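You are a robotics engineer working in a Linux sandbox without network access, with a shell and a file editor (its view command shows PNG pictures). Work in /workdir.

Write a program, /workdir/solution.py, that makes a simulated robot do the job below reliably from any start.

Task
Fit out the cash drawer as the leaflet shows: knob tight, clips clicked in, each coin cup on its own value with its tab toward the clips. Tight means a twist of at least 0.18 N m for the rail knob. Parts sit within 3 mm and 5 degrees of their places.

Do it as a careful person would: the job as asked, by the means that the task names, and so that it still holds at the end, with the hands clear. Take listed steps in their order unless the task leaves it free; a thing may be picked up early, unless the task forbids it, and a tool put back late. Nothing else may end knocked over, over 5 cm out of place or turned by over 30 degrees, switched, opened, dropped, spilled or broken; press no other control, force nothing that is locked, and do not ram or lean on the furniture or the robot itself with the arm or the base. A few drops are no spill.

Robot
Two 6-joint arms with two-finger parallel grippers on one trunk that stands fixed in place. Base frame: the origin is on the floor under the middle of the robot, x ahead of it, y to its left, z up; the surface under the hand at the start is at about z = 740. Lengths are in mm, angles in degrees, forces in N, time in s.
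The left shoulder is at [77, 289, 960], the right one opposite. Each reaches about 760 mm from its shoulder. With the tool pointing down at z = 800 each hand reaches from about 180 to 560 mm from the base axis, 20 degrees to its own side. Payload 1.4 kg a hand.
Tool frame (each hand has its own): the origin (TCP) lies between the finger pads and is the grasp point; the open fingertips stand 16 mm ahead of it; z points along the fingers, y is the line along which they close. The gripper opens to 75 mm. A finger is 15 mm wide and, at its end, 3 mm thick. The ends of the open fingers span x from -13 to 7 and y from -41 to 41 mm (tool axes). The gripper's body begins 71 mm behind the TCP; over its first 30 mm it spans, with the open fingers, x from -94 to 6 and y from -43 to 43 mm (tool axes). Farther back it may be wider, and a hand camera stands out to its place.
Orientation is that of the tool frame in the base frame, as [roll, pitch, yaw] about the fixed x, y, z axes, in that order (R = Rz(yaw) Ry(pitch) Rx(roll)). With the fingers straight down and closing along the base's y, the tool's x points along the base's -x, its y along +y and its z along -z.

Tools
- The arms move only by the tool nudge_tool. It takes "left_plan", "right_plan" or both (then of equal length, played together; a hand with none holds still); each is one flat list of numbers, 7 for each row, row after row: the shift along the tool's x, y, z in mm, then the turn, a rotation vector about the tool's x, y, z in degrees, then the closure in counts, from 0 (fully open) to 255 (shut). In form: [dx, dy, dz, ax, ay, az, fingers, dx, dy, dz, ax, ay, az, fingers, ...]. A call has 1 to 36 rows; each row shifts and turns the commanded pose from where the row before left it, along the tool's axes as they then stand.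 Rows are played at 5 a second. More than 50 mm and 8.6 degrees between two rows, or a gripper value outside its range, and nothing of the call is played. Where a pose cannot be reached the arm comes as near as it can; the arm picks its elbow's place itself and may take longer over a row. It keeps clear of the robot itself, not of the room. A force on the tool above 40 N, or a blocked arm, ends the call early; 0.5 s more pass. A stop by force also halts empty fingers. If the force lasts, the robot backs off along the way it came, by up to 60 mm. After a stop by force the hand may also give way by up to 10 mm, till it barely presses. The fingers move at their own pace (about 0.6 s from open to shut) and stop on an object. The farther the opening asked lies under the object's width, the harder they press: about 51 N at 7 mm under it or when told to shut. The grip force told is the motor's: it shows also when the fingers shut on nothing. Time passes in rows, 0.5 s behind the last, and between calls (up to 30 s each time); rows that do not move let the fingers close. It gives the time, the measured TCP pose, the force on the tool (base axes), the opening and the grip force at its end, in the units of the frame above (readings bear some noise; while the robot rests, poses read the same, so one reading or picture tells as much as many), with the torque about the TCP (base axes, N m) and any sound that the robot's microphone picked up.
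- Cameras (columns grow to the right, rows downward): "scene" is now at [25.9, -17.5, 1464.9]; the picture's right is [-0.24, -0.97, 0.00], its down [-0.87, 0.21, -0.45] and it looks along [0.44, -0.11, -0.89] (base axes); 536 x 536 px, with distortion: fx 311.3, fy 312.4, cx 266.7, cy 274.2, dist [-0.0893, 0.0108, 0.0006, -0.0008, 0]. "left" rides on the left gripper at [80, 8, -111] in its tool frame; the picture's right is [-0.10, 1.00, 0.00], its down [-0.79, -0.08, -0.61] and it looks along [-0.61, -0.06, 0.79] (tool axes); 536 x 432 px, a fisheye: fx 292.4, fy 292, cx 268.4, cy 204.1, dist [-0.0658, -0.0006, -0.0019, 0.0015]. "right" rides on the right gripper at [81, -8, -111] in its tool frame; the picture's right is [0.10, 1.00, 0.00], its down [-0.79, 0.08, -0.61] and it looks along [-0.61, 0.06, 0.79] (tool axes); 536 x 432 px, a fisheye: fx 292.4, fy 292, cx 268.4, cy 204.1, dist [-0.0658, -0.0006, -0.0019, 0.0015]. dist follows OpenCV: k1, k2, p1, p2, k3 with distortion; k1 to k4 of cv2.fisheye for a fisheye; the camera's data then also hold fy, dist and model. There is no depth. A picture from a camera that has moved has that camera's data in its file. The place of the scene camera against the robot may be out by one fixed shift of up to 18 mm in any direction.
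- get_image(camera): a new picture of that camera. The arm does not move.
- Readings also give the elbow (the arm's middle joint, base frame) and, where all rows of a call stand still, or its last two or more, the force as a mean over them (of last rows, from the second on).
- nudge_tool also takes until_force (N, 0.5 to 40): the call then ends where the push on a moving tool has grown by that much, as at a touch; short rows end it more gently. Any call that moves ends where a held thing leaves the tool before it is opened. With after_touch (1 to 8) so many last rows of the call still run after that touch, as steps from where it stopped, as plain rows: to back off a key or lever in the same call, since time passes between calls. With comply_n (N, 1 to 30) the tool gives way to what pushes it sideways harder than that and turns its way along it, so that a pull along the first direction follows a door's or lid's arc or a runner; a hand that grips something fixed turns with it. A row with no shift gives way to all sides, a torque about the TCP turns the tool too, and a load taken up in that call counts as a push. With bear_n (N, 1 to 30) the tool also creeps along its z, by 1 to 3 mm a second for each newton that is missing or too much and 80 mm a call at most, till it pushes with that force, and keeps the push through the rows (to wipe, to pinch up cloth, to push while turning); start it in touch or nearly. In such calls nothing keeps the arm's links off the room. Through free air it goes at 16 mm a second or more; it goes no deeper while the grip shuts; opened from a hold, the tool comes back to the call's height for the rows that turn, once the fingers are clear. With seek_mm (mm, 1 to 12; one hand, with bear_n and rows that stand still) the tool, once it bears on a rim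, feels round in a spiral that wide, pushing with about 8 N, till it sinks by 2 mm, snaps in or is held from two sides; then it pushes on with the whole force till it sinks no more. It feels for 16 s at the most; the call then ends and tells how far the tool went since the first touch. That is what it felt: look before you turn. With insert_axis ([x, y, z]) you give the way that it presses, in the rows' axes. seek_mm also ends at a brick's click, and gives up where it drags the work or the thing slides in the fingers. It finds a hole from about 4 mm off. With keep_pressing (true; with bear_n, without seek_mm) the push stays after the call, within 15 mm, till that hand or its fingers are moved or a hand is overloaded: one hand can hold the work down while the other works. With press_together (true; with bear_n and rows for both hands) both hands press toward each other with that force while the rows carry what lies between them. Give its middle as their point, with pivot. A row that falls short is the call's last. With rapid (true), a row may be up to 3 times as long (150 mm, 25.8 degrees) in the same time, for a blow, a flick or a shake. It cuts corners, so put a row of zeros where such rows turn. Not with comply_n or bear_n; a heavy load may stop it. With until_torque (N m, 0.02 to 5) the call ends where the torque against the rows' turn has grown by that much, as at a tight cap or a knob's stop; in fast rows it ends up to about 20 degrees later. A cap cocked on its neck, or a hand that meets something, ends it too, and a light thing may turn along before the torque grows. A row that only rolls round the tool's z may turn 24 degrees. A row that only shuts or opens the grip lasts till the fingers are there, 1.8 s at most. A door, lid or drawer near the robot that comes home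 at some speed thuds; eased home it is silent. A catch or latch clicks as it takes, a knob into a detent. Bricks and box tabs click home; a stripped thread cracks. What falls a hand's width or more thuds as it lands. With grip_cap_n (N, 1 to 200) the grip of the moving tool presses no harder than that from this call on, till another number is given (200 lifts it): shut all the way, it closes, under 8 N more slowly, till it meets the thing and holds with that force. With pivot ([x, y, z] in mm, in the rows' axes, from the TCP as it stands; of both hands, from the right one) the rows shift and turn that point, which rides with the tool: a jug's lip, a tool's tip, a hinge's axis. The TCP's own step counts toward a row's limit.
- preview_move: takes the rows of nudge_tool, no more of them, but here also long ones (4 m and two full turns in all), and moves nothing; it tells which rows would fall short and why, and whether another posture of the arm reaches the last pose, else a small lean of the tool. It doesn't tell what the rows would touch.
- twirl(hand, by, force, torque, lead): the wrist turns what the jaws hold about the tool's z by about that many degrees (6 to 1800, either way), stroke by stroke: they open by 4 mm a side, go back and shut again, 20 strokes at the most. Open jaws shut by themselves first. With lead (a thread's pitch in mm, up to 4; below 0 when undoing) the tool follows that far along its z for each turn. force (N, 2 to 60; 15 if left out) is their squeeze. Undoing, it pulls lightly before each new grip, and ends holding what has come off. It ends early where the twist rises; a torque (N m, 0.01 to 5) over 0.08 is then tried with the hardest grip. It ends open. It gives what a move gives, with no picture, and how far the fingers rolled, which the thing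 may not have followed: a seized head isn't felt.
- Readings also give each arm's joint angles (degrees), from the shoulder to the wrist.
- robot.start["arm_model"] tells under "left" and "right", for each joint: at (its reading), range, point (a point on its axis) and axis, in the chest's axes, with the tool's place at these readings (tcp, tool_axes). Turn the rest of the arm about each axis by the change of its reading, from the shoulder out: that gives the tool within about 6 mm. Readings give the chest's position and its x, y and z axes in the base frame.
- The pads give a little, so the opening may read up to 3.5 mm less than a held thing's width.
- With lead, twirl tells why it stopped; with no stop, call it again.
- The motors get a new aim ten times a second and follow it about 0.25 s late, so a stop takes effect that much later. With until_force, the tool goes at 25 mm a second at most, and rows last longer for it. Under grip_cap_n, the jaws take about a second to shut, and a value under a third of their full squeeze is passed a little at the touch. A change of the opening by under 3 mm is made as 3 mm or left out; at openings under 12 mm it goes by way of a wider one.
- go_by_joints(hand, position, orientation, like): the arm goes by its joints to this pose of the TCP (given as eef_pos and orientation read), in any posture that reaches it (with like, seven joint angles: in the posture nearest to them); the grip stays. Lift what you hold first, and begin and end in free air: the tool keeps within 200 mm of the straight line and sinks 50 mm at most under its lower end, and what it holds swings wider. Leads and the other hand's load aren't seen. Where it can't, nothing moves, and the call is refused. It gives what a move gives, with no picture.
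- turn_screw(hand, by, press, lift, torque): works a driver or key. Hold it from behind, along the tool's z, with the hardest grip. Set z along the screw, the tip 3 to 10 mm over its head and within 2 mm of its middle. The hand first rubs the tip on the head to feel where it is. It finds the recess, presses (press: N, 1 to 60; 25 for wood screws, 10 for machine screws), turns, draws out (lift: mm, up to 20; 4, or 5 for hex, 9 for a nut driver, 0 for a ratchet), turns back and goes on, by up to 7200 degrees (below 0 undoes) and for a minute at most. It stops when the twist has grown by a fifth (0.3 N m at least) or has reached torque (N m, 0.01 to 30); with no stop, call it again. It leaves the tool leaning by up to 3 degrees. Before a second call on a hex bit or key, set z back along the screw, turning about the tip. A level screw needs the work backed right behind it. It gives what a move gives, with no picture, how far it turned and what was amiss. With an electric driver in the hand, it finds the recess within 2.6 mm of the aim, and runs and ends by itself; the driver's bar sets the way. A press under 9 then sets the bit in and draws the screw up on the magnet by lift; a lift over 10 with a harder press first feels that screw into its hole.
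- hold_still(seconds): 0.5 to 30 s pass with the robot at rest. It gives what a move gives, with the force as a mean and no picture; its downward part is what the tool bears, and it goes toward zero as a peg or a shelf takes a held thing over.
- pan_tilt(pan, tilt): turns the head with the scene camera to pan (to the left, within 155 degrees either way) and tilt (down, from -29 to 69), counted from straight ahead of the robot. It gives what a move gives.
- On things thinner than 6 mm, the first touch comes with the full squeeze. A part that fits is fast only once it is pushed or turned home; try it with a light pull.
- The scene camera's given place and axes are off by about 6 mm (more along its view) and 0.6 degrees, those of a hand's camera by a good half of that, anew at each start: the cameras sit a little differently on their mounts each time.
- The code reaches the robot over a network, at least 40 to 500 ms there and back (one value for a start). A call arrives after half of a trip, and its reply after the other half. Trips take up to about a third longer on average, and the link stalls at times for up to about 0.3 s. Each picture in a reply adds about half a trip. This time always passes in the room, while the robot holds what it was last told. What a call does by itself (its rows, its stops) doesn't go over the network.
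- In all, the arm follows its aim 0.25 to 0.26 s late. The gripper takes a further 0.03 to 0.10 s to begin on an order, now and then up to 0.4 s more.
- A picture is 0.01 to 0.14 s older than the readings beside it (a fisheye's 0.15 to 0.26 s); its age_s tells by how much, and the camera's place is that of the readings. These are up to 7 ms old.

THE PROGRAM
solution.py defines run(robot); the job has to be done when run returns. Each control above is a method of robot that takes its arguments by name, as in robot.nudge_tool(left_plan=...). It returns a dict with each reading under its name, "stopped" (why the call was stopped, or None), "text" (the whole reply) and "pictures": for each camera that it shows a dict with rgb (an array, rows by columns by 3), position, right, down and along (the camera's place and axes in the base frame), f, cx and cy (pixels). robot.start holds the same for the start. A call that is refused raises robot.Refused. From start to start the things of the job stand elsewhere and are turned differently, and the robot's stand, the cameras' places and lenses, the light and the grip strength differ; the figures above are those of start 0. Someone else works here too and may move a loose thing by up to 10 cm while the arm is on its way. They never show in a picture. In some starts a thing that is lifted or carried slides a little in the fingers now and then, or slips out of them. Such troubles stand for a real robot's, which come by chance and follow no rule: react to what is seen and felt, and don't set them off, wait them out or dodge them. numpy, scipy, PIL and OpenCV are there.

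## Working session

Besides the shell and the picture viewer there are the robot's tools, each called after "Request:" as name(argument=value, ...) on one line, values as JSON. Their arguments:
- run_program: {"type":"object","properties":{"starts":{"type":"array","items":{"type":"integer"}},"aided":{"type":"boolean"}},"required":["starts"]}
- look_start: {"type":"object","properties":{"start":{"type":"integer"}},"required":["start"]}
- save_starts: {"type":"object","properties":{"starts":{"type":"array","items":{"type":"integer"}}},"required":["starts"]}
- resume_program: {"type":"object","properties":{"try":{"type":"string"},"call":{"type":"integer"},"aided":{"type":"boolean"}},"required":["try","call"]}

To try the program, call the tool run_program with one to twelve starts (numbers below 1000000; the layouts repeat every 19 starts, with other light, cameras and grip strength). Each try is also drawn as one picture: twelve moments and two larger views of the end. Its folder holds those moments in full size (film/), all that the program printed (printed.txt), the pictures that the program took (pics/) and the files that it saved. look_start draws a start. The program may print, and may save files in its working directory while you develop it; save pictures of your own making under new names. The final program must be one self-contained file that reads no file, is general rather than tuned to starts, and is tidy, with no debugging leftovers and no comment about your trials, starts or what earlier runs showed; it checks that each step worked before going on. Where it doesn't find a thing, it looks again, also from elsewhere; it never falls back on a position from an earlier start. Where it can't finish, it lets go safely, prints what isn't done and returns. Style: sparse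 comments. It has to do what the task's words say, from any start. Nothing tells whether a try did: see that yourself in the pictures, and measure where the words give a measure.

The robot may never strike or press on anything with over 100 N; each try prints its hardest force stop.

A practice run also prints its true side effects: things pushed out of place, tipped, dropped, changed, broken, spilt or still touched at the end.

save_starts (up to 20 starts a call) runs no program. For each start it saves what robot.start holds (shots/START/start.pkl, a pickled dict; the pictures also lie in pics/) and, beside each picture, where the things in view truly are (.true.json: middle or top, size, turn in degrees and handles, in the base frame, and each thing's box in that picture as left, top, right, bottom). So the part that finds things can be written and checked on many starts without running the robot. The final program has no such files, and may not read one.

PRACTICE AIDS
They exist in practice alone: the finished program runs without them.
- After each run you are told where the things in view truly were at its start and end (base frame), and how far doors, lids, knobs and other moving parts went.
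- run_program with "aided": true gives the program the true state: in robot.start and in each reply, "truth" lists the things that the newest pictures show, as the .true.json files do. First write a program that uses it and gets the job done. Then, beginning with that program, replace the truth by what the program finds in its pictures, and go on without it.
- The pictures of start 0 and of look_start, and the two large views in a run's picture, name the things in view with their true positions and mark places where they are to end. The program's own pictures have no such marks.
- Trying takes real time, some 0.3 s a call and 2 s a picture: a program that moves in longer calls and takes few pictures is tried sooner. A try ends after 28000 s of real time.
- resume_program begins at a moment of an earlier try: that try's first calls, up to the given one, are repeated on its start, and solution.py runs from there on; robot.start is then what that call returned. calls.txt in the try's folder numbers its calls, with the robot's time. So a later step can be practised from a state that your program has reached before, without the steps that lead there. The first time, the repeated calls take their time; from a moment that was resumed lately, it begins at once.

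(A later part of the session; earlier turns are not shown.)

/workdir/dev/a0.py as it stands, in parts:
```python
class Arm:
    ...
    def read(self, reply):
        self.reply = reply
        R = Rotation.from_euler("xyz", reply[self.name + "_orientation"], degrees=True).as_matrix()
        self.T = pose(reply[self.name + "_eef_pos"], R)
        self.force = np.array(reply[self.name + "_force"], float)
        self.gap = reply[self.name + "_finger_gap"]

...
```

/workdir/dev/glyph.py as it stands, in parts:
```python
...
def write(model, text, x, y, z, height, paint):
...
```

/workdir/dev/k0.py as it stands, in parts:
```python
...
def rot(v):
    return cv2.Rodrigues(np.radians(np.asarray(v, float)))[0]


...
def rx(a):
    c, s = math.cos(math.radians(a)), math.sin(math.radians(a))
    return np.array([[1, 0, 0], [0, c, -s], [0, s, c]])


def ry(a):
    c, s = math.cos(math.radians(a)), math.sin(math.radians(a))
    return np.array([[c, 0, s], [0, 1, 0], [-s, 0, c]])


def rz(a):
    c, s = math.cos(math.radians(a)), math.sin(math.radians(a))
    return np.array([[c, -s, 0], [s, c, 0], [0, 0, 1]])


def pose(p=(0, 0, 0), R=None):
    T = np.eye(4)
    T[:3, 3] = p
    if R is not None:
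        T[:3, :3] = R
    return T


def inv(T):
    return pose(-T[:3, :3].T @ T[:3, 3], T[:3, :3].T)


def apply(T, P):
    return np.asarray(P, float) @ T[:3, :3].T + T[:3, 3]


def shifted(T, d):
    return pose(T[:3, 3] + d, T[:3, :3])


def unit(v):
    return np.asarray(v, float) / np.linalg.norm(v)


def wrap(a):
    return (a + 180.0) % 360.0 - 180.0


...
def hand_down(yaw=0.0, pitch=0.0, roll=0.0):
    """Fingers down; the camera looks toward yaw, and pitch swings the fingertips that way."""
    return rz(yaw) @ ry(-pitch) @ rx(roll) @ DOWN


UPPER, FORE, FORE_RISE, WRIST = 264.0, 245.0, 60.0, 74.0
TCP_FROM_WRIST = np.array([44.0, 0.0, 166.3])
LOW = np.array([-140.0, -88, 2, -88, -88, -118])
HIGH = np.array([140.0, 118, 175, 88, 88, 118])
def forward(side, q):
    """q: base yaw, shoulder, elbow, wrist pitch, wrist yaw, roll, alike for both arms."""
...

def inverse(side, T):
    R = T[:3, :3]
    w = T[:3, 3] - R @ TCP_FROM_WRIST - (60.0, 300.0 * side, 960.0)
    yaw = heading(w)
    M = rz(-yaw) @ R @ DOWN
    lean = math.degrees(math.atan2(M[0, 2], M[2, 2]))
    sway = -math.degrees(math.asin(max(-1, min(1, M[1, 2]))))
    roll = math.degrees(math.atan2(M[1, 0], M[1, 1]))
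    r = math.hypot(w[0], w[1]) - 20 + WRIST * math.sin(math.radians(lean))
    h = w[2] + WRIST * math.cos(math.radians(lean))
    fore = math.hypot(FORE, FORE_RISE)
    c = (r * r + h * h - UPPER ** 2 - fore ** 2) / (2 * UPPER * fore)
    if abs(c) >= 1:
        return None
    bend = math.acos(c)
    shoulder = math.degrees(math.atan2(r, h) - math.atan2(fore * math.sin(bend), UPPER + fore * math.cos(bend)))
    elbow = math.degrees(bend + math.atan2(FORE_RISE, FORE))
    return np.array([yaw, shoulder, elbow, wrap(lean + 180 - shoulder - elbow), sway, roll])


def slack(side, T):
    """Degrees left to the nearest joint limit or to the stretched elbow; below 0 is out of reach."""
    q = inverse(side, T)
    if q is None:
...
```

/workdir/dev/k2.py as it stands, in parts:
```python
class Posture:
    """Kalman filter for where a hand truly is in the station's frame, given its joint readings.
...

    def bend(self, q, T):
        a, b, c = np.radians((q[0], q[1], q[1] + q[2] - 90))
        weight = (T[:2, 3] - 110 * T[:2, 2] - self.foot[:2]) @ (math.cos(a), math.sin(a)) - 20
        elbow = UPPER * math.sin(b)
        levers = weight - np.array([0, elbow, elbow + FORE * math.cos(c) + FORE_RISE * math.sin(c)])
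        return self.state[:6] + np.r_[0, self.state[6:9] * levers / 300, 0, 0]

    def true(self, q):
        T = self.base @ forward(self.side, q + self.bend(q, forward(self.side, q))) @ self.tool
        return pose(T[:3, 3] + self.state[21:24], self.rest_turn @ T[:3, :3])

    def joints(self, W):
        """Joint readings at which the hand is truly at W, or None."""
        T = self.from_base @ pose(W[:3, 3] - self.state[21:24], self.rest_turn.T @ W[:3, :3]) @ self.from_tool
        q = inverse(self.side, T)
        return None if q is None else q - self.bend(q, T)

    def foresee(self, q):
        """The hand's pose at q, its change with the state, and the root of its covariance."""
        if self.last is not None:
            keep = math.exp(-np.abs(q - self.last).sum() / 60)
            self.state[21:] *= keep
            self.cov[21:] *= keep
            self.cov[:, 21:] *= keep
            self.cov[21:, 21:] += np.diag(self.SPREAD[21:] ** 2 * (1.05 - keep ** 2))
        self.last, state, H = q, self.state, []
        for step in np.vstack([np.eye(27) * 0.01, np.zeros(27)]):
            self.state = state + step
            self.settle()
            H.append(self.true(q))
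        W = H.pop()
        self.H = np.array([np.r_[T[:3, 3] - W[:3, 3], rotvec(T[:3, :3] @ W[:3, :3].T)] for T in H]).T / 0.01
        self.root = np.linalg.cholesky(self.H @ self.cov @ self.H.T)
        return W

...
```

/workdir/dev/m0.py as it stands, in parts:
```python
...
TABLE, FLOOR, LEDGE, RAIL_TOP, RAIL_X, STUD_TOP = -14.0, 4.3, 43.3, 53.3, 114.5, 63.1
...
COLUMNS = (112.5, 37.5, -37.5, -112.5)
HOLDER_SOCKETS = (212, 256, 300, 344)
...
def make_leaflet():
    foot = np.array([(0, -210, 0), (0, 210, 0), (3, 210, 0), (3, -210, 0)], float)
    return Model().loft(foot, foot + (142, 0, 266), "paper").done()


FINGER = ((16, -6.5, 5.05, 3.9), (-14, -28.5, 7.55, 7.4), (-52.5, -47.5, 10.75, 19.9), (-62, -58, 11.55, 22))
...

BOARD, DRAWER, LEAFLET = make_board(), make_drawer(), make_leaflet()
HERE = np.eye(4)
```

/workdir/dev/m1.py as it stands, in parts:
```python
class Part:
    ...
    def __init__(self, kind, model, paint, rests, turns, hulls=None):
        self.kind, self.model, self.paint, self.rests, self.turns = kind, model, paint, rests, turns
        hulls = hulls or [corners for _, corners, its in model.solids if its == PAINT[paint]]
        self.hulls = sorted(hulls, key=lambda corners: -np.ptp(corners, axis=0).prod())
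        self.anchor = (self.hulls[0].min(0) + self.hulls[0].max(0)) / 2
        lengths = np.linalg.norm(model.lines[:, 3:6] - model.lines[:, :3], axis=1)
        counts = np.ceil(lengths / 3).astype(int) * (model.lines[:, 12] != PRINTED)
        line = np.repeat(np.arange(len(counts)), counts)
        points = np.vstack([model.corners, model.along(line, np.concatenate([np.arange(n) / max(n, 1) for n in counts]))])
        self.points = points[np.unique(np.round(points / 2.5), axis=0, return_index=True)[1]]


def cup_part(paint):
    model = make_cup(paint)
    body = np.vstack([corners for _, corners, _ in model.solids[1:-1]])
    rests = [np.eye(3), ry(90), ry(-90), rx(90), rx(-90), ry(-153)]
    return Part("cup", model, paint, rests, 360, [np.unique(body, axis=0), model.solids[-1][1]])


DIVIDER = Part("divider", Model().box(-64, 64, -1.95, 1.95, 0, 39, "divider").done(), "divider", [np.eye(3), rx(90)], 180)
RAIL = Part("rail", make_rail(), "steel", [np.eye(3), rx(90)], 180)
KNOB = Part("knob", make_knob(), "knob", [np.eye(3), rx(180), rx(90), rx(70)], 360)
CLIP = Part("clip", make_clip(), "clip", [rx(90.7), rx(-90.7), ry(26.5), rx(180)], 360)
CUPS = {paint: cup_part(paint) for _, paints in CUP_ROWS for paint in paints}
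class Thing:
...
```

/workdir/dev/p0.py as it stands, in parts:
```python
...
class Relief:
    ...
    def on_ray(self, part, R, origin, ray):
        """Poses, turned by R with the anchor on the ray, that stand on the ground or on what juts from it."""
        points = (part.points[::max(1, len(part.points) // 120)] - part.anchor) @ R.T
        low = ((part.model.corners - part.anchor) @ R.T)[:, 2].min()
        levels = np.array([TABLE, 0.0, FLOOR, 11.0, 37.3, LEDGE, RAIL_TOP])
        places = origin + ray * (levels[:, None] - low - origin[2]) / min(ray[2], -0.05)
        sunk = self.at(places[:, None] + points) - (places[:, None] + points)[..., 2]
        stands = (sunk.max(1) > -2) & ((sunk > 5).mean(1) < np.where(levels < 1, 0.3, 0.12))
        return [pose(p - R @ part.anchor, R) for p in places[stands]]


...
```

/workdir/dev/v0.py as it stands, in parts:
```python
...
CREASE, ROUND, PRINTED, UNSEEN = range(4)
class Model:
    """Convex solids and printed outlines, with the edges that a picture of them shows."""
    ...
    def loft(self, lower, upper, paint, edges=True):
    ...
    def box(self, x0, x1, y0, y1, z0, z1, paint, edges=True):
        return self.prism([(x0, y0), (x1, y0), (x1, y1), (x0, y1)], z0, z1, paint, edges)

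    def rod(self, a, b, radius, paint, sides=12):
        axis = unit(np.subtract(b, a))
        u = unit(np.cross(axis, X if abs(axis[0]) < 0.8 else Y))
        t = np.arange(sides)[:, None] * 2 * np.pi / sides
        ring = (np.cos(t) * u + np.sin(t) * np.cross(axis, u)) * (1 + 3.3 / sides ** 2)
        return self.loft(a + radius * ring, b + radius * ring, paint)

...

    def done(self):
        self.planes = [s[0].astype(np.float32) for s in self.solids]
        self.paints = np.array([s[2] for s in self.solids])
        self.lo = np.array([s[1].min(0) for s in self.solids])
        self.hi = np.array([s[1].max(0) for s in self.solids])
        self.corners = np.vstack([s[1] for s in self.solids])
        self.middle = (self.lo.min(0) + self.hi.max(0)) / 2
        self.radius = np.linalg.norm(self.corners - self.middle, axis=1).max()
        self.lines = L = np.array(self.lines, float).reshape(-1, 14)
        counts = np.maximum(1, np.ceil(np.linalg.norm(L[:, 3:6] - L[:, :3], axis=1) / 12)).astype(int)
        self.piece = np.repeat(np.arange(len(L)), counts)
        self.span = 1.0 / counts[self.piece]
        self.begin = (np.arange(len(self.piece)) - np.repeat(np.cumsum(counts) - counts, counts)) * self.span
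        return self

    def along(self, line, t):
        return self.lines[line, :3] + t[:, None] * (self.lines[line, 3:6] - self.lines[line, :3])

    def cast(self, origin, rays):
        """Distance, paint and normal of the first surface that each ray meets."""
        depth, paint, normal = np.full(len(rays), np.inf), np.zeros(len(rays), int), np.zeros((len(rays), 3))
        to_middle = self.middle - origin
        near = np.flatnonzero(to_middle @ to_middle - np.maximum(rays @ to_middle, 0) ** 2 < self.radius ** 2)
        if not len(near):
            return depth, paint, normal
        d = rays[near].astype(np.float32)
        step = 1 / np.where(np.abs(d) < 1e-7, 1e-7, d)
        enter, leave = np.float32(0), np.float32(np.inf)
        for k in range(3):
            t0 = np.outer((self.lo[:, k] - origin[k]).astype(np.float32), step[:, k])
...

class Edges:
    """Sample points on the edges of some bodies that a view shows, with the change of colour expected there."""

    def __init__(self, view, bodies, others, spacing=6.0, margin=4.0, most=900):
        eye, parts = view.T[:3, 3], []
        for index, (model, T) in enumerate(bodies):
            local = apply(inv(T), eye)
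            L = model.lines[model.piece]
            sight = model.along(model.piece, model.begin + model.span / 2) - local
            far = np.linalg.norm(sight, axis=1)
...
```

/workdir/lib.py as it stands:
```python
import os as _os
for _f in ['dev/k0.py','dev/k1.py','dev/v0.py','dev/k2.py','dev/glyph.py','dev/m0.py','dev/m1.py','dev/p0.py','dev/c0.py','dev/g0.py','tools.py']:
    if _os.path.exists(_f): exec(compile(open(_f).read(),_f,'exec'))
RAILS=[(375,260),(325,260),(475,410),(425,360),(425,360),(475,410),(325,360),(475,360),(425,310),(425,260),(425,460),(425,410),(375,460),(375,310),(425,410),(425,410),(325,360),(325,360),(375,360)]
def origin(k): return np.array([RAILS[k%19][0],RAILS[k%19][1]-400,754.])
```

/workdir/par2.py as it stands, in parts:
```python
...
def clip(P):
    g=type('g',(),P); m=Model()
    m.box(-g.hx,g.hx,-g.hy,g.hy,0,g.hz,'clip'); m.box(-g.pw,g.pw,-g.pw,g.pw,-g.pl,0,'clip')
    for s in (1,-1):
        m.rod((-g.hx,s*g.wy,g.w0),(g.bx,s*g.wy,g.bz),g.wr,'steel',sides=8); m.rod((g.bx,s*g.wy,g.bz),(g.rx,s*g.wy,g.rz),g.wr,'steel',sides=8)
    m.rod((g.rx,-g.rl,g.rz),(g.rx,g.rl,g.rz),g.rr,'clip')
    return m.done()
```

```bash
cd /workdir
python - <<'E'
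import re
s=open('dev/k0.py').read()
i=s.index('def inverse(')
s=s[:i]+'''def inverse(side, T):
    """Joint angles for one tool pose or an array of them; NaN where the arm is too short."""
    R = T[..., :3, :3]
    w = T[..., :3, 3] - R @ TCP_FROM_WRIST - (60.0, 300.0 * side, 960.0)
    yaw = np.arctan2(w[..., 1], w[..., 0])
    c, s = np.cos(yaw)[..., None], np.sin(yaw)[..., None]
    ahead, across = c * R[..., 0, :] + s * R[..., 1, :], c * R[..., 1, :] - s * R[..., 0, :]
    lean = np.arctan2(-ahead[..., 2], -R[..., 2, 2])
    sway, roll = np.arcsin(np.clip(across[..., 2], -1, 1)), np.arctan2(-across[..., 0], across[..., 1])
    r, h = np.hypot(w[..., 0], w[..., 1]) - 20 + WRIST * np.sin(lean), w[..., 2] + WRIST * np.cos(lean)
    fore = math.hypot(FORE, FORE_RISE)
    c = (r * r + h * h - UPPER ** 2 - fore ** 2) / (2 * UPPER * fore)
    bend = np.arccos(np.where(np.abs(c) < 1, c, np.nan))
    shoulder = np.arctan2(r, h) - np.arctan2(fore * np.sin(bend), UPPER + fore * np.cos(bend))
    elbow = bend + math.atan2(FORE_RISE, FORE)
    return wrap(np.degrees(np.stack([yaw, shoulder, elbow, lean + np.pi - shoulder - elbow, sway, roll], -1)))


def slack(q):
    """Degrees left to the nearest joint limit or to the stretched elbow; below 0 is out of reach."""
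    least = np.minimum(np.minimum(q - LOW, HIGH - q).min(-1), (q[..., 2] - 26) / 2)
    return np.where(np.isnan(least), -99.0, least)
'''
s=s.replace('''def shifted(T, d):
    return pose(T[:3, 3] + d, T[:3, :3])
''','''def shifted(T, d):
    T = T.copy()
    T[..., :3, 3] += d
    return T
''')
open('dev/k0.py','w').write(s)

s=open('dev/k2.py').read()
a=s.index('    def bend('); b=s.index('    def foresee(')
s=s[:a]+'''    def bend(self, q, T):
        a, b, c = np.radians((q[..., 0], q[..., 1], q[..., 1] + q[..., 2] - 90))
        weight = T[..., :2, 3] - 110 * T[..., :2, 2] - self.foot[:2]
        lever = weight[..., 0] * np.cos(a) + weight[..., 1] * np.sin(a) - 20
        forearm = lever - UPPER * np.sin(b)
        hand = forearm - FORE * np.cos(c) - FORE_RISE * np.sin(c)
        bend = self.state[:6] + 0 * q
        bend[..., 1:4] += self.state[6:9] * np.stack([lever, forearm, hand], -1) / 300
        return bend

    def true(self, q):
        T = self.base @ forward(self.side, q + self.bend(q, forward(self.side, q))) @ self.tool
        return pose(T[:3, 3] + self.state[21:24], self.rest_turn @ T[:3, :3])

    def joints(self, W):
        """Joint readings at which the hand is truly at W, one pose or an array of them."""
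        W = shifted(W, -self.state[21:24])
        W[..., :3, :3] = self.rest_turn.T @ W[..., :3, :3]
        T = self.from_base @ W @ self.from_tool
        q = inverse(self.side, T)
        return q - self.bend(q, T)

'''+s[b:]
open('dev/k2.py','w').write(s)

s=open('dev/v0.py').read()
s=s.replace('''    def done(self):
''','''    def done(self, step=3.0):
''')
s=s.replace('''* self.span
        return self

    def along(''','''* self.span
        counts = np.ceil(np.linalg.norm(L[:, 3:6] - L[:, :3], axis=1) / step).astype(int) * (L[:, 12] != PRINTED)
        along = self.along(np.repeat(np.arange(len(L)), counts), np.concatenate([np.arange(n) / max(n, 1) for n in counts]))
        points = np.vstack([self.corners, along])
        self.points = points[np.unique(np.round(points / (0.5 * step)), axis=0, return_index=True)[1]]
        self.faces, self.firsts = np.vstack(self.planes), np.cumsum([0] + [len(p) for p in self.planes[:-1]])
        self.bounds = self.lo.min(0), self.hi.max(0)
        return self

    def distance(self, P, upto):
        """About the least distance of the points from the solids, at most upto."""
        P = P[((P > self.bounds[0] - upto) & (P < self.bounds[1] + upto)).all(1)].astype(np.float32)
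        if not len(P):
            return upto
        return min(upto, float(np.maximum.reduceat(self.faces[:, :3] @ P.T - self.faces[:, 3:], self.firsts).min()))

    def along(''')
s=s.replace('''class Edges:
''','''def clearance(bodies, others, upto=8.0):
    """About the least distance between two sets of bodies, at most upto; below 0 they overlap."""
    for model, T in bodies:
        middle = apply(T, model.middle)
        for other, U in others:
            local = (middle - U[:3, 3]) @ U[:3, :3]
            outside = np.maximum(np.maximum(other.lo - local, local - other.hi), 0)
            if (outside ** 2).sum(1).min() < (model.radius + upto) ** 2:
                M = inv(U) @ T
                upto = other.distance(apply(M, model.points), upto)
                upto = model.distance(apply(inv(M), other.points), upto)
                if upto < -1:
                    return upto
    return upto


class Edges:
''')
open('dev/v0.py','w').write(s)

s=open('dev/m0.py').read()
s=s.replace('''BOARD, DRAWER, LEAFLET =''','''def make_finger(side):
    m = Model()
    cuts = [[(x, side * y, z) for x, y in ((x0, 0), (x1, 0), (x1, t), (x0, t))] for z, x0, x1, t in FINGER]
    for lower, upper in zip(cuts, cuts[1:]):
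        m.loft(lower, upper, "hand")
    return m.done()


def make_palm():
    """Body, camera and wrist, with some room to spare."""
    m = Model().box(-98, 16, -50, 50, -105, -62, "hand").box(0, 85, -24, 24, -140, -100, "hand")
    m.rod((88, -32, -122), (88, 32, -122), 29, "hand", 8)
    return m.rod((-44, 0, -100), (-44, 0, -215), 56, "hand", 8).done(8)


FINGERS, PALM = (make_finger(1), make_finger(-1)), make_palm()


def hand_at(W, gap):
    return [(FINGERS[0], shifted(W, W[:3, 1] * gap / 2)), (FINGERS[1], shifted(W, -W[:3, 1] * gap / 2)), (PALM, W)]


BOARD, DRAWER, LEAFLET =''')
s=s.replace('''"paper").done()''','''"paper").done(10)''')
open('dev/m0.py','w').write(s)

s=open('dev/m1.py').read()
a=s.index('        lengths = '); b=s.index('def cup_part')
s=s[:a]+'\n\n'+s[b:]
open('dev/m1.py','w').write(s)
s=open('dev/p0.py').read()
s=s.replace('part.points','part.model.points')
open('dev/p0.py','w').write(s)
E
cat > t.py <<'E'
exec(open('lib.py').read())
for n,m in dict(board=BOARD,drawer=DRAWER,rail=RAIL.model,cup=CUPS['red'].model,clip=CLIP.model,knob=KNOB.model,div=DIVIDER.model,f=FINGERS[0],palm=PALM).items(): print(n,len(m.points),len(m.faces))
W=pose((-85,215,27),hand_down(0,10)); others=[(BOARD,HERE),(DRAWER,HERE)]+[(DIVIDER.model,pose((-85,y,0))) for y in (215,255,295)]
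t=time.time()
for i in range(100): c=clearance(hand_at(W,20),others)
print(c,(time.time()-t)*10,'ms')
q=np.array([10,30,80,40,10,50.]); print(inverse(1,forward(1,q)))
P=Posture(1,pose(origin(0))); Ws=np.array([W]*1000); t=time.time(); print(slack(P.joints(Ws))[:2],time.time()-t, P.true(P.joints(W))-W)
E
python t.py
```

```text
board 3104 174
drawer 4648 150
rail 452 6
cup 678 92
clip 504 66
knob 288 40
div 228 6
f 273 18
palm 526 32
8.0 1.3690781593322754 ms
[10. 30. 80. 40. 10. 50.]
[46.89 46.89] 0.0007784366607666016 [[-0.   -0.   -0.   -0.04]
 [ 0.   -0.    0.    0.04]
 [ 0.    0.   -0.   -0.02]
 [ 0.    0.    0.    0.  ]]
```

```bash
cd /workdir; cat > dev/g0.py <<'E'


def pinches(kind):
    """Where two fingers can take a part: point, closing axis, width, depths of the tips past the point, cost."""
    if kind == "divider":
        yield from (((x, 0, 19.5), Y, 3.9, (3, -7), abs(x) / 40) for x in (0, 25, -25, 50, -50))
        yield from (((x, 0, 19.5), Z, 39, (0.9,), 1.0) for x in (0, 48, -48))
    elif kind == "rail":
        yield from (((x, 0, 5), Y, 27.8, (3.5, 1.7, 0), abs(x) / 25) for x in range(-90, 91, 15))
    elif kind == "knob":
        yield from (((0, 0, 19.5), rz(a) @ X, 26, (6, 3), 0.0) for a in range(0, 180, 15))
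        yield from (((0, 0, 4.5), rz(a) @ X, 15.6, (3.5,), 0.7) for a in range(0, 180, 30))
        yield (0, 0, 12.9), Z, 25.8, (4,), 1.0
    elif kind == "clip":
        yield (0, 0, 9), Y, 16.9, (6, 3.5, 1), 0.0
        yield from (((-78.3, 0, -40), ry(a) @ X, 9.9, (7, 3), 1.0) for a in range(0, 180, 15))
        yield (-78.3, 0, -40), Y, 20.8, (3,), 1.6
        yield (0, 0, 4.7), Z, 25.4, (4,), 1.2
        yield from (((-26.1 - 52.2 * t, 0, 10.3 - 50.3 * t), unit((-50.3, 0, 52.2)), 1.9, (7.4,), 2.2) for t in (0.4, 0.7))
    else:
        yield from (((21.4, y, 43), X, 3.5, (8, 4), abs(y) / 30) for y in (0, 7, -7))
        yield (21.4, 0, 42), Y, 31.6, (7, 3), 0.5
        yield from (((x, y, 22), Y, 2.5, (6, 1), 0.5) for x in (0, 7, -7) for y in (33.7, -33.7))
        yield from (((-21.6, y, 22), X, 2.5, (6, 1), 0.5) for y in (0, 16, -16))
        yield from (((0, y, 17), X, 45.6, (5,), 0.6) for y in (0, 24, -24))
        yield (0, 0, 17), Y, 69.9, (5,), 2.0


class Grasps:
    """Poses of the hand in a part's frame: each pinch, from every side and both ways round."""

    def __init__(self, kind):
        rows = []
        for point, axis, width, depths, cost in pinches(kind):
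            first = unit(np.cross(axis, Y if abs(axis[1]) < 0.9 else X))
            for angle in np.arange(0, 360, 7.5):
                z = rot(axis * angle) @ first
                for y in (axis, -axis):
                    R = np.c_[np.cross(y, z), y, z]
                    rows += [(pose(point + z * (depth - 16), R), width, cost + 0.3 * k) for k, depth in enumerate(depths)]
        self.G, self.width, self.cost = map(np.array, zip(*rows))


grasps_of = functools.cache(Grasps)


class Hold:
    """One grasp at one pose of the part, with the opening and the way by which the fingers come and go."""

    def __init__(self, arm, index, T, W, gap, way, cost):
        self.arm, self.index, self.T, self.W, self.gap, self.way, self.cost = arm, index, T, W, gap, way, cost


def strain(arm, W, press=0.0, steepest=62.0):
    """Cost of hand poses for an arm that also has to rise from them and press below them; inf if it can't."""
    cost = np.full(W.shape[:-2], np.inf)
    tilt = np.degrees(np.arccos(np.clip(-W[..., 2, 2], -1, 1)))
    fit = tilt < steepest
    joints = [arm.posture.joints(shifted(W[fit], Z * up)) for up in (0, -press, 30)]
    least = np.min([slack(q) for q in joints], 0)
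    cost[fit] = np.where(least > 2.5, (tilt[fit] / steepest) ** 2 * 1.5 + 1.5 * np.maximum(0, 1 - least / 12)
                         + np.abs(joints[0][:, 5]) / 300, np.inf)
    return cost


def room(model, T, W, width, others):
    """Cost, opening and way for fingers that are to reach W beside these bodies, or None."""
    own = [(model, T)]
    if clearance(hand_at(W, width + 1.6), own, 1) < 0.1 or clearance(hand_at(W, width), others, 1) < 0.6:
        return None
    plumb = Z - W[:3, 1] * W[2, 1]
    ways = [unit(plumb), -W[:3, 2]] if plumb @ -W[:3, 2] > 0.3 else [-W[:3, 2]]
    found = []
    for spare in (16, 9):
        gap = min(75.0, max(width + spare, 13.0))
        free = clearance(hand_at(W, gap), others, 5)
        for way in ways if free > 0.6 else ():
            least = 5.0
            for back in (0, 7, 16, 28, 45):
                hand = hand_at(shifted(W, way * back), gap)
                least = clearance(hand, own + others if back else own, least)
                if least < 1.2:
                    break
            else:
                found.append((0.12 * (5 - free) + 0.3 * (5 - least) + 0.02 * (16 - spare), gap, way))
                break
        if found and found[0][0] < 0.3:
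            break
    return min(found, key=lambda f: f[0], default=None)


class Planner:
    """Finds how a thing gets from where it lies to one of some goal poses."""

    def __init__(self, arms, thing, others, shunned=()):
        self.arms, self.thing, self.others, self.part = arms, thing, others, thing.part
        self.grasps, self.rooms = grasps_of(thing.part.kind), {}
        self.base = self.grasps.cost.copy()
        for W in shunned:
            here = thing.T @ self.grasps.G
            near = np.linalg.norm(here[:, :3, 3] - W[:3, 3], axis=1) < 12
            self.base += 1.5 * (near & (np.einsum("nij,ij->n", here[:, :3, :3], W[:3, :3]) > 2.7))

    def strains(self, poses, press=0.0, among=slice(None)):
        """By arm, grasp and pose."""
        W = np.array(poses)[None] @ self.grasps.G[among][:, None]
        return np.array([strain(arm, W, press) for arm in self.arms])

    def hold(self, a, index, T, cost):
        key = index, T.tobytes()
        if key not in self.rooms:
            self.rooms[key] = room(self.part.model, T, T @ self.grasps.G[index], self.grasps.width[index], self.others)
        if self.rooms[key]:
            extra, gap, way = self.rooms[key]
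            return Hold(self.arms[a], index, T, T @ self.grasps.G[index], gap, way, cost + extra)

    def carry(self, start, goals, press=0.0, fees=0.0, among=None, patience=250):
        """The best pair of holds by which one arm takes the thing from start to a goal, or None."""
        among = np.arange(len(self.base)) if among is None else among
        first = self.strains([start], 0, among) + self.base[among, None]
        usable = np.isfinite(first).any((0, 2))
        among, first = among[usable], first[:, usable]
        if not len(among):
            return None
        last = self.strains(goals, press, among) + fees
        total, best, known = first + last, None, len(self.rooms)
        for flat in np.argsort(total, axis=None)[:20000]:
            a, g, k = np.unravel_index(flat, total.shape)
            if total[a, g, k] >= (best[0].cost + best[1].cost - 0.1 if best else np.inf):
                break
            if len(self.rooms) - known > patience * (1 if best else 6):
                break
            take = self.hold(a, among[g], start, first[a, g, 0])
            put = take and self.hold(a, among[g], goals[k], last[a, g, k])
            if put and (not best or take.cost + put.cost < best[0].cost + best[1].cost):
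                best = take, put
        return best

    def holds(self, poses, press=0.0, most=150):
        """Holds that work at any of these poses, cheapest first; one for each arm and grasp."""
        costs = self.strains(poses, press) + self.base[:, None]
        found, known = {}, len(self.rooms)
        for flat in np.argsort(costs, axis=None):
            a, g, k = np.unravel_index(flat, costs.shape)
            if np.isinf(costs[a, g, k]) or len(found) >= most or len(self.rooms) - known > 1500:
                break
            if (a, g) not in found and (hold := self.hold(a, g, poses[k], costs[a, g, k])):
                found[a, g] = hold
        return sorted(found.values(), key=lambda h: h.cost)

    def by_way_of(self, stops, fees, takes, puts):
        """The first leg of the best way that sets the thing down at one of the stops and takes it up anew."""
        legs = []
        for holds in (takes, puts):
            arms = [self.arms.index(h.arm) for h in holds]
            costs = self.strains(stops, 3, np.array([h.index for h in holds]))[arms, np.arange(len(holds))]
            legs.append((holds, arms, costs, costs + np.array([h.cost for h in holds])[:, None]))
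        hope, best, known = legs[0][3].min(0) + legs[1][3].min(0) + fees, (np.inf, None), len(self.rooms)
        for k in np.argsort(hope):
            if hope[k] >= best[0] - 0.2 or len(self.rooms) - known > (300 if best[1] else 1500):
                break
            pairs = []
            for holds, arms, costs, totals in legs:
                order = [i for i in np.argsort(totals[:, k])[:12] if np.isfinite(totals[i, k])]
                tried = ((holds[i], self.hold(arms[i], holds[i].index, stops[k], costs[i, k])) for i in order)
                pairs.append(next((pair for pair in tried if pair[1]), None))
            if all(pairs) and (cost := sum(h.cost for pair in pairs for h in pair) + fees[k]) < best[0]:
                best = cost, pairs[0]
        return best[1]

    def meeting(self, take, put, middle):
        """Cost and pose of the thing at which one hand can pass it to the other."""
        giver, taker = self.grasps.G[take.index], self.grasps.G[put.index]
        left, right = (giver, taker) if take.arm.side > 0 else (taker, giver)
        across = unit(right[:3, 2] - left[:3, 2])
        ahead = left[:3, 2] + right[:3, 2]
        ahead = unit(ahead if np.linalg.norm(ahead) > 0.05 else left[:3, 0])
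        frame = pose((giver[:3, 3] + taker[:3, 3]) / 2, np.c_[ahead, across, np.cross(ahead, across)])
        turns = [rz(yaw) @ rx(roll) @ ry(dip) for dip in range(0, 360, 15) for yaw in (0, 20, -20) for roll in (0, 20, -20)]
        poses = np.array([pose(middle + (x, 0, 0), R) for R in turns for x in (0, 50, -50)]) @ inv(frame)
        costs = 0
        for arm, G in ((take.arm, giver), (put.arm, taker)):
            costs = costs + np.maximum(*(strain(arm, poses @ G @ pose((0, 0, -back)), 0, 110) for back in (0, 45)))
        for k in np.argsort(costs)[:6]:
            hands = [body for G in (giver, taker) for body in hand_at(poses[k] @ G @ pose((0, 0, -20)), 40)]
            if np.isfinite(costs[k]) and clearance(hands + [(self.part.model, poses[k])], self.others, 25) >= 25:
                return costs[k], poses[k]
        return np.inf, None

    def pass_on(self, takes, puts, middle):
        """The best holds for taking the thing with one hand and putting it with the other, and where they meet."""
        pairs = []
        for take in takes:
            for put in puts:
                angle = math.degrees(math.acos(np.clip(self.grasps.G[take.index, :3, 2] @ self.grasps.G[put.index, :3, 2], -1, 1)))
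                if take.arm is not put.arm and angle > 55:
                    pairs.append((take.cost + put.cost + (abs(angle - 100) / 60) ** 2, take, put))
        best, met = (np.inf, None), 0
        for hope, take, put in sorted(pairs, key=lambda p: p[0])[:2500]:
            if hope >= best[0] - 1.0 or met > (25 if best[1] else 150):
                break
            (giver, width), (taker, its_width) = ((self.grasps.G[h.index], self.grasps.width[h.index]) for h in (take, put))
            tips = np.inf
            for first, second in ((0, 0), (0, 15), (15, 0), (0, 40), (40, 0)):
                one = hand_at(giver @ pose((0, 0, -first)), width + 12 * (second == 0))
                two = hand_at(taker @ pose((0, 0, -second)), its_width + 16 * (first == 0))
                tips = min(tips, clearance(one, two, 30) if clearance(one[2:], two[2:], 20) >= 20 else -1)
                if tips < 3 or clearance(one[:2] + two[:2], [(self.part.model, HERE)], 1) < -1:
                    break
            else:
                met += 1
                cost, M = self.meeting(take, put, middle)
                if (cost := hope + cost + 0.05 * (30 - tips)) < best[0]:
                    best = cost, (take, put, M)
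        return best[1]
E
cat > tp.py <<'E'
exec(open('lib.py').read())
class A:
    def __init__(s,side,k): s.side=side; s.name='left' if side>0 else 'right'; s.posture=Posture(side,pose(origin(k)))
def desc(h):
    W=h.W; z=W[:3,2]; g=inv(h.T)@W
    return f"{h.arm.name[0]} c{h.cost:.2f} tilt{np.degrees(np.arccos(-z[2])):.0f} at{apply(g,(0,0,16)).round(0)} gap{h.gap:.0f} slack{slack(h.arm.posture.joints(W)):.0f}"
fixed=[(BOARD,HERE),(DRAWER,HERE),(LEAFLET,pose((215,0,TABLE)))]
if __name__=='__main__':
  for k in (0,1,2,7,10,4):
    arms=[A(1,k),A(-1,k)]; print('==',k,origin(k))
    divs=[Thing(DIVIDER,'d',pose((-85,y,0))) for y in (215,255,295)]; rail=Thing(RAIL,'r',pose((0,400,8))); knob=Thing(KNOB,'k',pose((-90,345,0)))
    clips=[Thing(CLIP,'c',pose((135.4,y,47.7),ry(-2.1))) for y in HOLDER_SOCKETS]
    things=divs+[rail,knob]+clips
    def go(t,goals,press):
        t0=time.time(); P=Planner(arms,t,fixed+[(u.part.model,u.T) for u in things if u is not t]); r=P.carry(t.T,goals,press)
        print(t.name,goals[0][:3,3],'%.1fs'%(time.time()-t0),r and (desc(r[0]),desc(r[1]))); t.T=goals[0]
    for t,y in zip(divs,(-75,0,75)): go(t,[pose((39.6,y,FLOOR),rz(a)) for a in (0,180)],6)
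    go(rail,[pose((RAIL_X,0,LEDGE),rz(a)) for a in (-90,90)],6)
    go(knob,[pose((RAIL_X,0,RAIL_TOP),rz(a)) for a in range(0,360,15)],6)
    for t,y in zip(clips,COLUMNS[::-1]): go(t,[pose((RAIL_X,y,RAIL_TOP))],25)
E
python tp.py
```

```text
== 0 [ 375. -140.  754.]
d [ 39.6 -75.    4.3] 0.0s ('r c0.18 tilt0 at[ 0.  0. 16.] gap20 slack23', 'r c0.04 tilt0 at[ 0.  0. 16.] gap20 slack34')
d [39.6  0.   4.3] 0.0s ('r c0.19 tilt0 at[ 0.  0. 16.] gap20 slack15', 'r c0.07 tilt0 at[ 0.  0. 16.] gap20 slack30')
d [39.6 75.   4.3] 0.0s ('l c0.19 tilt15 at[ 1.  0. 17.] gap20 slack38', 'l c0.24 tilt15 at[ 1.  0. 17.] gap20 slack16')
r [114.5   0.   43.3] 0.1s ('l c2.04 tilt45 at[-15.   0.   5.] gap44 slack12', 'l c1.06 tilt45 at[-15.   0.   5.] gap44 slack13')
k [114.5   0.   53.3] 0.1s ('r c0.22 tilt23 at[ 1.  2. 14.] gap42 slack15', 'r c0.22 tilt23 at[ 1.  2. 14.] gap42 slack33')
c [ 114.5 -112.5   53.3] 0.1s ('r c1.36 tilt40 at[1. 0. 8.] gap33 slack17', 'r c0.57 tilt38 at[1. 0. 8.] gap33 slack48')
c [114.5 -37.5  53.3] 0.1s ('r c1.60 tilt47 at[1. 0. 8.] gap33 slack14', 'r c1.16 tilt45 at[1. 0. 8.] gap26 slack49')
c [114.5  37.5  53.3] 0.1s ('l c1.27 tilt40 at[1. 0. 8.] gap33 slack43', 'l c1.37 tilt38 at[1. 0. 8.] gap26 slack11')
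c [114.5 112.5  53.3] 0.0s ('l c0.67 tilt25 at[1. 0. 6.] gap33 slack35', 'l c0.71 tilt22 at[1. 0. 6.] gap33 slack13')
== 1 [ 325. -140.  754.]
d [ 39.6 -75.    4.3] 0.0s ('r c0.20 tilt0 at[ 0.  0. 16.] gap20 slack29', 'r c0.05 tilt0 at[ 0.  0. 16.] gap20 slack42')
d [39.6  0.   4.3] 0.0s ('r c0.21 tilt0 at[ 0.  0. 16.] gap20 slack22', 'r c0.08 tilt0 at[ 0.  0. 16.] gap20 slack38')
d [39.6 75.   4.3] 0.0s ('l c0.14 tilt8 at[ 0.  0. 17.] gap20 slack34', 'l c0.18 tilt8 at[ 0.  0. 17.] gap20 slack19')
r [114.5   0.   43.3] 0.1s ('l c1.25 tilt38 at[0. 0. 5.] gap44 slack11', 'l c1.03 tilt38 at[ 0. -0.  5.] gap44 slack16')
k [114.5   0.   53.3] 0.1s ('r c0.21 tilt23 at[ 1.  2. 14.] gap42 slack20', 'r c0.22 tilt23 at[ 1.  2. 14.] gap42 slack40')
c [ 114.5 -112.5   53.3] 0.1s ('r c1.09 tilt25 at[1. 0. 6.] gap33 slack12', 'r c0.36 tilt22 at[1. 0. 6.] gap33 slack45')
c [114.5 -37.5  53.3] 0.1s ('r c1.36 tilt40 at[1. 0. 8.] gap33 slack16', 'r c0.90 tilt38 at[1. 0. 8.] gap26 slack47')
c [114.5  37.5  53.3] 0.1s ('l c1.07 tilt32 at[1. 0. 8.] gap33 slack45', 'l c0.89 tilt30 at[1. 0. 8.] gap26 slack14')
c [114.5 112.5  53.3] 0.0s ('l c0.56 tilt17 at[1. 0. 6.] gap33 slack37', 'l c0.30 tilt15 at[1. 0. 6.] gap33 slack16')
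== 2 [475.  10. 754.]
d [ 39.6 -75.    4.3] 0.0s ('l c0.59 tilt38 at[ 2.  0. 17.] gap20 slack29', 'l c0.67 tilt38 at[ 2.  0. 17.] gap20 slack17')
d [39.6  0.   4.3] 0.0s ('l c0.22 tilt22 at[ 1.  0. 17.] gap20 slack43', 'l c0.31 tilt22 at[ 1.  0. 17.] gap20 slack16')
d [39.6 75.   4.3] 0.0s ('l c0.09 tilt15 at[ 1.  0. 17.] gap20 slack49', 'l c0.17 tilt15 at[ 1.  0. 17.] gap20 slack19')
r [114.5   0.   43.3] 0.1s None
k [114.5   0.   53.3] 0.1s ('l c0.57 tilt38 at[ 4.  1. 15.] gap42 slack26', 'l c0.55 tilt38 at[ 4.  1. 15.] gap42 slack17')
c [ 114.5 -112.5   53.3] 0.0s None
c [114.5 -37.5  53.3] 0.1s ('l c1.48 tilt47 at[1. 0. 8.] gap33 slack37', 'l c1.21 tilt45 at[1. 0. 8.] gap26 slack15')
c [114.5  37.5  53.3] 0.1s ('l c1.22 tilt40 at[1. 0. 8.] gap33 slack31', 'l c0.92 tilt38 at[1. 0. 8.] gap26 slack19')
c [114.5 112.5  53.3] 0.1s ('l c0.92 tilt32 at[2. 0. 6.] gap33 slack24', 'l c0.60 tilt30 at[2. 0. 6.] gap33 slack19')
== 7 [475. -40. 754.]
d [ 39.6 -75.    4.3] 0.0s ('r c1.29 tilt38 at[ 2.  0. 17.] gap20 slack9', 'r c0.62 tilt38 at[ 2.  0. 17.] gap20 slack39')
d [39.6  0.   4.3] 0.0s ('l c0.40 tilt30 at[ 2.  0. 17.] gap20 slack37', 'l c0.47 tilt30 at[ 2.  0. 17.] gap20 slack15')
d [39.6 75.   4.3] 0.0s ('l c0.22 tilt22 at[ 1.  0. 17.] gap20 slack43', 'l c0.30 tilt22 at[ 1.  0. 17.] gap20 slack20')
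r [114.5   0.   43.3] 0.0s None
k [114.5   0.   53.3] 0.1s ('l c0.79 tilt45 at[ 4. -0. 15.] gap42 slack18', 'l c0.80 tilt45 at[ 4. -0. 15.] gap42 slack18')
c [ 114.5 -112.5   53.3] 0.0s None
c [114.5 -37.5  53.3] 0.1s ('l c1.79 tilt55 at[1. 0. 8.] gap33 slack40', 'l c1.79 tilt53 at[1. 0. 8.] gap26 slack12')
c [114.5  37.5  53.3] 0.1s ('l c1.22 tilt40 at[1. 0. 8.] gap33 slack31', 'l c1.44 tilt38 at[1. 0. 8.] gap26 slack11')
c [114.5 112.5  53.3] 0.0s ('l c1.00 tilt32 at[1. 0. 8.] gap33 slack25', 'l c0.51 tilt30 at[1. 0. 8.] gap33 slack14')
== 10 [425.  60. 754.]
d [ 39.6 -75.    4.3] 0.0s ('l c0.10 tilt15 at[ 1.  0. 17.] gap20 slack39', 'l c0.21 tilt15 at[ 1.  0. 17.] gap20 slack15')
d [39.6  0.   4.3] 0.0s ('l c0.03 tilt8 at[ 0.  0. 17.] gap20 slack47', 'l c0.12 tilt8 at[ 0.  0. 17.] gap20 slack19')
d [39.6 75.   4.3] 0.0s ('l c0.03 tilt0 at[ 0.  0. 16.] gap20 slack46', 'l c0.07 tilt0 at[ 0.  0. 16.] gap20 slack20')
r [114.5   0.   43.3] 0.0s ('l c0.09 tilt8 at[-0.  0.  2.] gap44 slack22', 'l c1.36 tilt8 at[-0.  0.  2.] gap44 slack8')
k [114.5   0.   53.3] 0.1s ('l c0.22 tilt22 at[ 2.  1. 14.] gap42 slack34', 'l c0.21 tilt22 at[ 2.  1. 14.] gap42 slack17')
c [ 114.5 -112.5   53.3] 0.1s ('l c1.24 tilt40 at[1. 0. 8.] gap33 slack39', 'l c0.86 tilt38 at[1. 0. 8.] gap33 slack13')
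c [114.5 -37.5  53.3] 0.1s ('l c1.01 tilt32 at[1. 0. 8.] gap33 slack34', 'l c0.74 tilt30 at[1. 0. 8.] gap26 slack19')
c [114.5  37.5  53.3] 0.1s ('l c0.63 tilt25 at[1. 0. 6.] gap33 slack27', 'l c0.70 tilt22 at[1. 0. 6.] gap26 slack20')
c [114.5 112.5  53.3] 0.0s ('l c0.56 tilt17 at[1. 0. 6.] gap33 slack18', 'l c0.22 tilt15 at[1. 0. 6.] gap33 slack19')
== 4 [425. -40. 754.]
d [ 39.6 -75.    4.3] 0.0s ('l c0.64 tilt38 at[ 2.  0. 17.] gap20 slack24', 'l c0.70 tilt38 at[ 2.  0. 17.] gap20 slack15')
d [39.6  0.   4.3] 0.0s ('l c0.26 tilt22 at[ 1.  0. 17.] gap20 slack34', 'l c0.33 tilt22 at[ 1.  0. 17.] gap20 slack18')
d [39.6 75.   4.3] 0.0s ('l c0.05 tilt8 at[ 0.  0. 17.] gap20 slack48', 'l c0.13 tilt8 at[ 0.  0. 17.] gap20 slack16')
r [114.5   0.   43.3] 0.1s ('l c2.02 tilt45 at[-15.   0.   5.] gap44 slack24', 'l c1.14 tilt45 at[-15.   0.   5.] gap44 slack13')
k [114.5   0.   53.3] 0.1s ('l c0.55 tilt38 at[ 4. -0. 15.] gap42 slack14', 'l c0.57 tilt38 at[ 4. -0. 15.] gap42 slack21')
c [ 114.5 -112.5   53.3] 0.0s None
c [114.5 -37.5  53.3] 0.1s ('l c1.49 tilt47 at[1. 0. 8.] gap33 slack43', 'l c1.23 tilt45 at[1. 0. 8.] gap26 slack15')
c [114.5  37.5  53.3] 0.1s ('l c1.02 tilt32 at[1. 0. 8.] gap33 slack34', 'l c0.75 tilt30 at[1. 0. 8.] gap26 slack14')
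c [114.5 112.5  53.3] 0.0s ('l c0.63 tilt25 at[1. 0. 6.] gap33 slack28', 'l c0.42 tilt22 at[1. 0. 6.] gap33 slack17')
```

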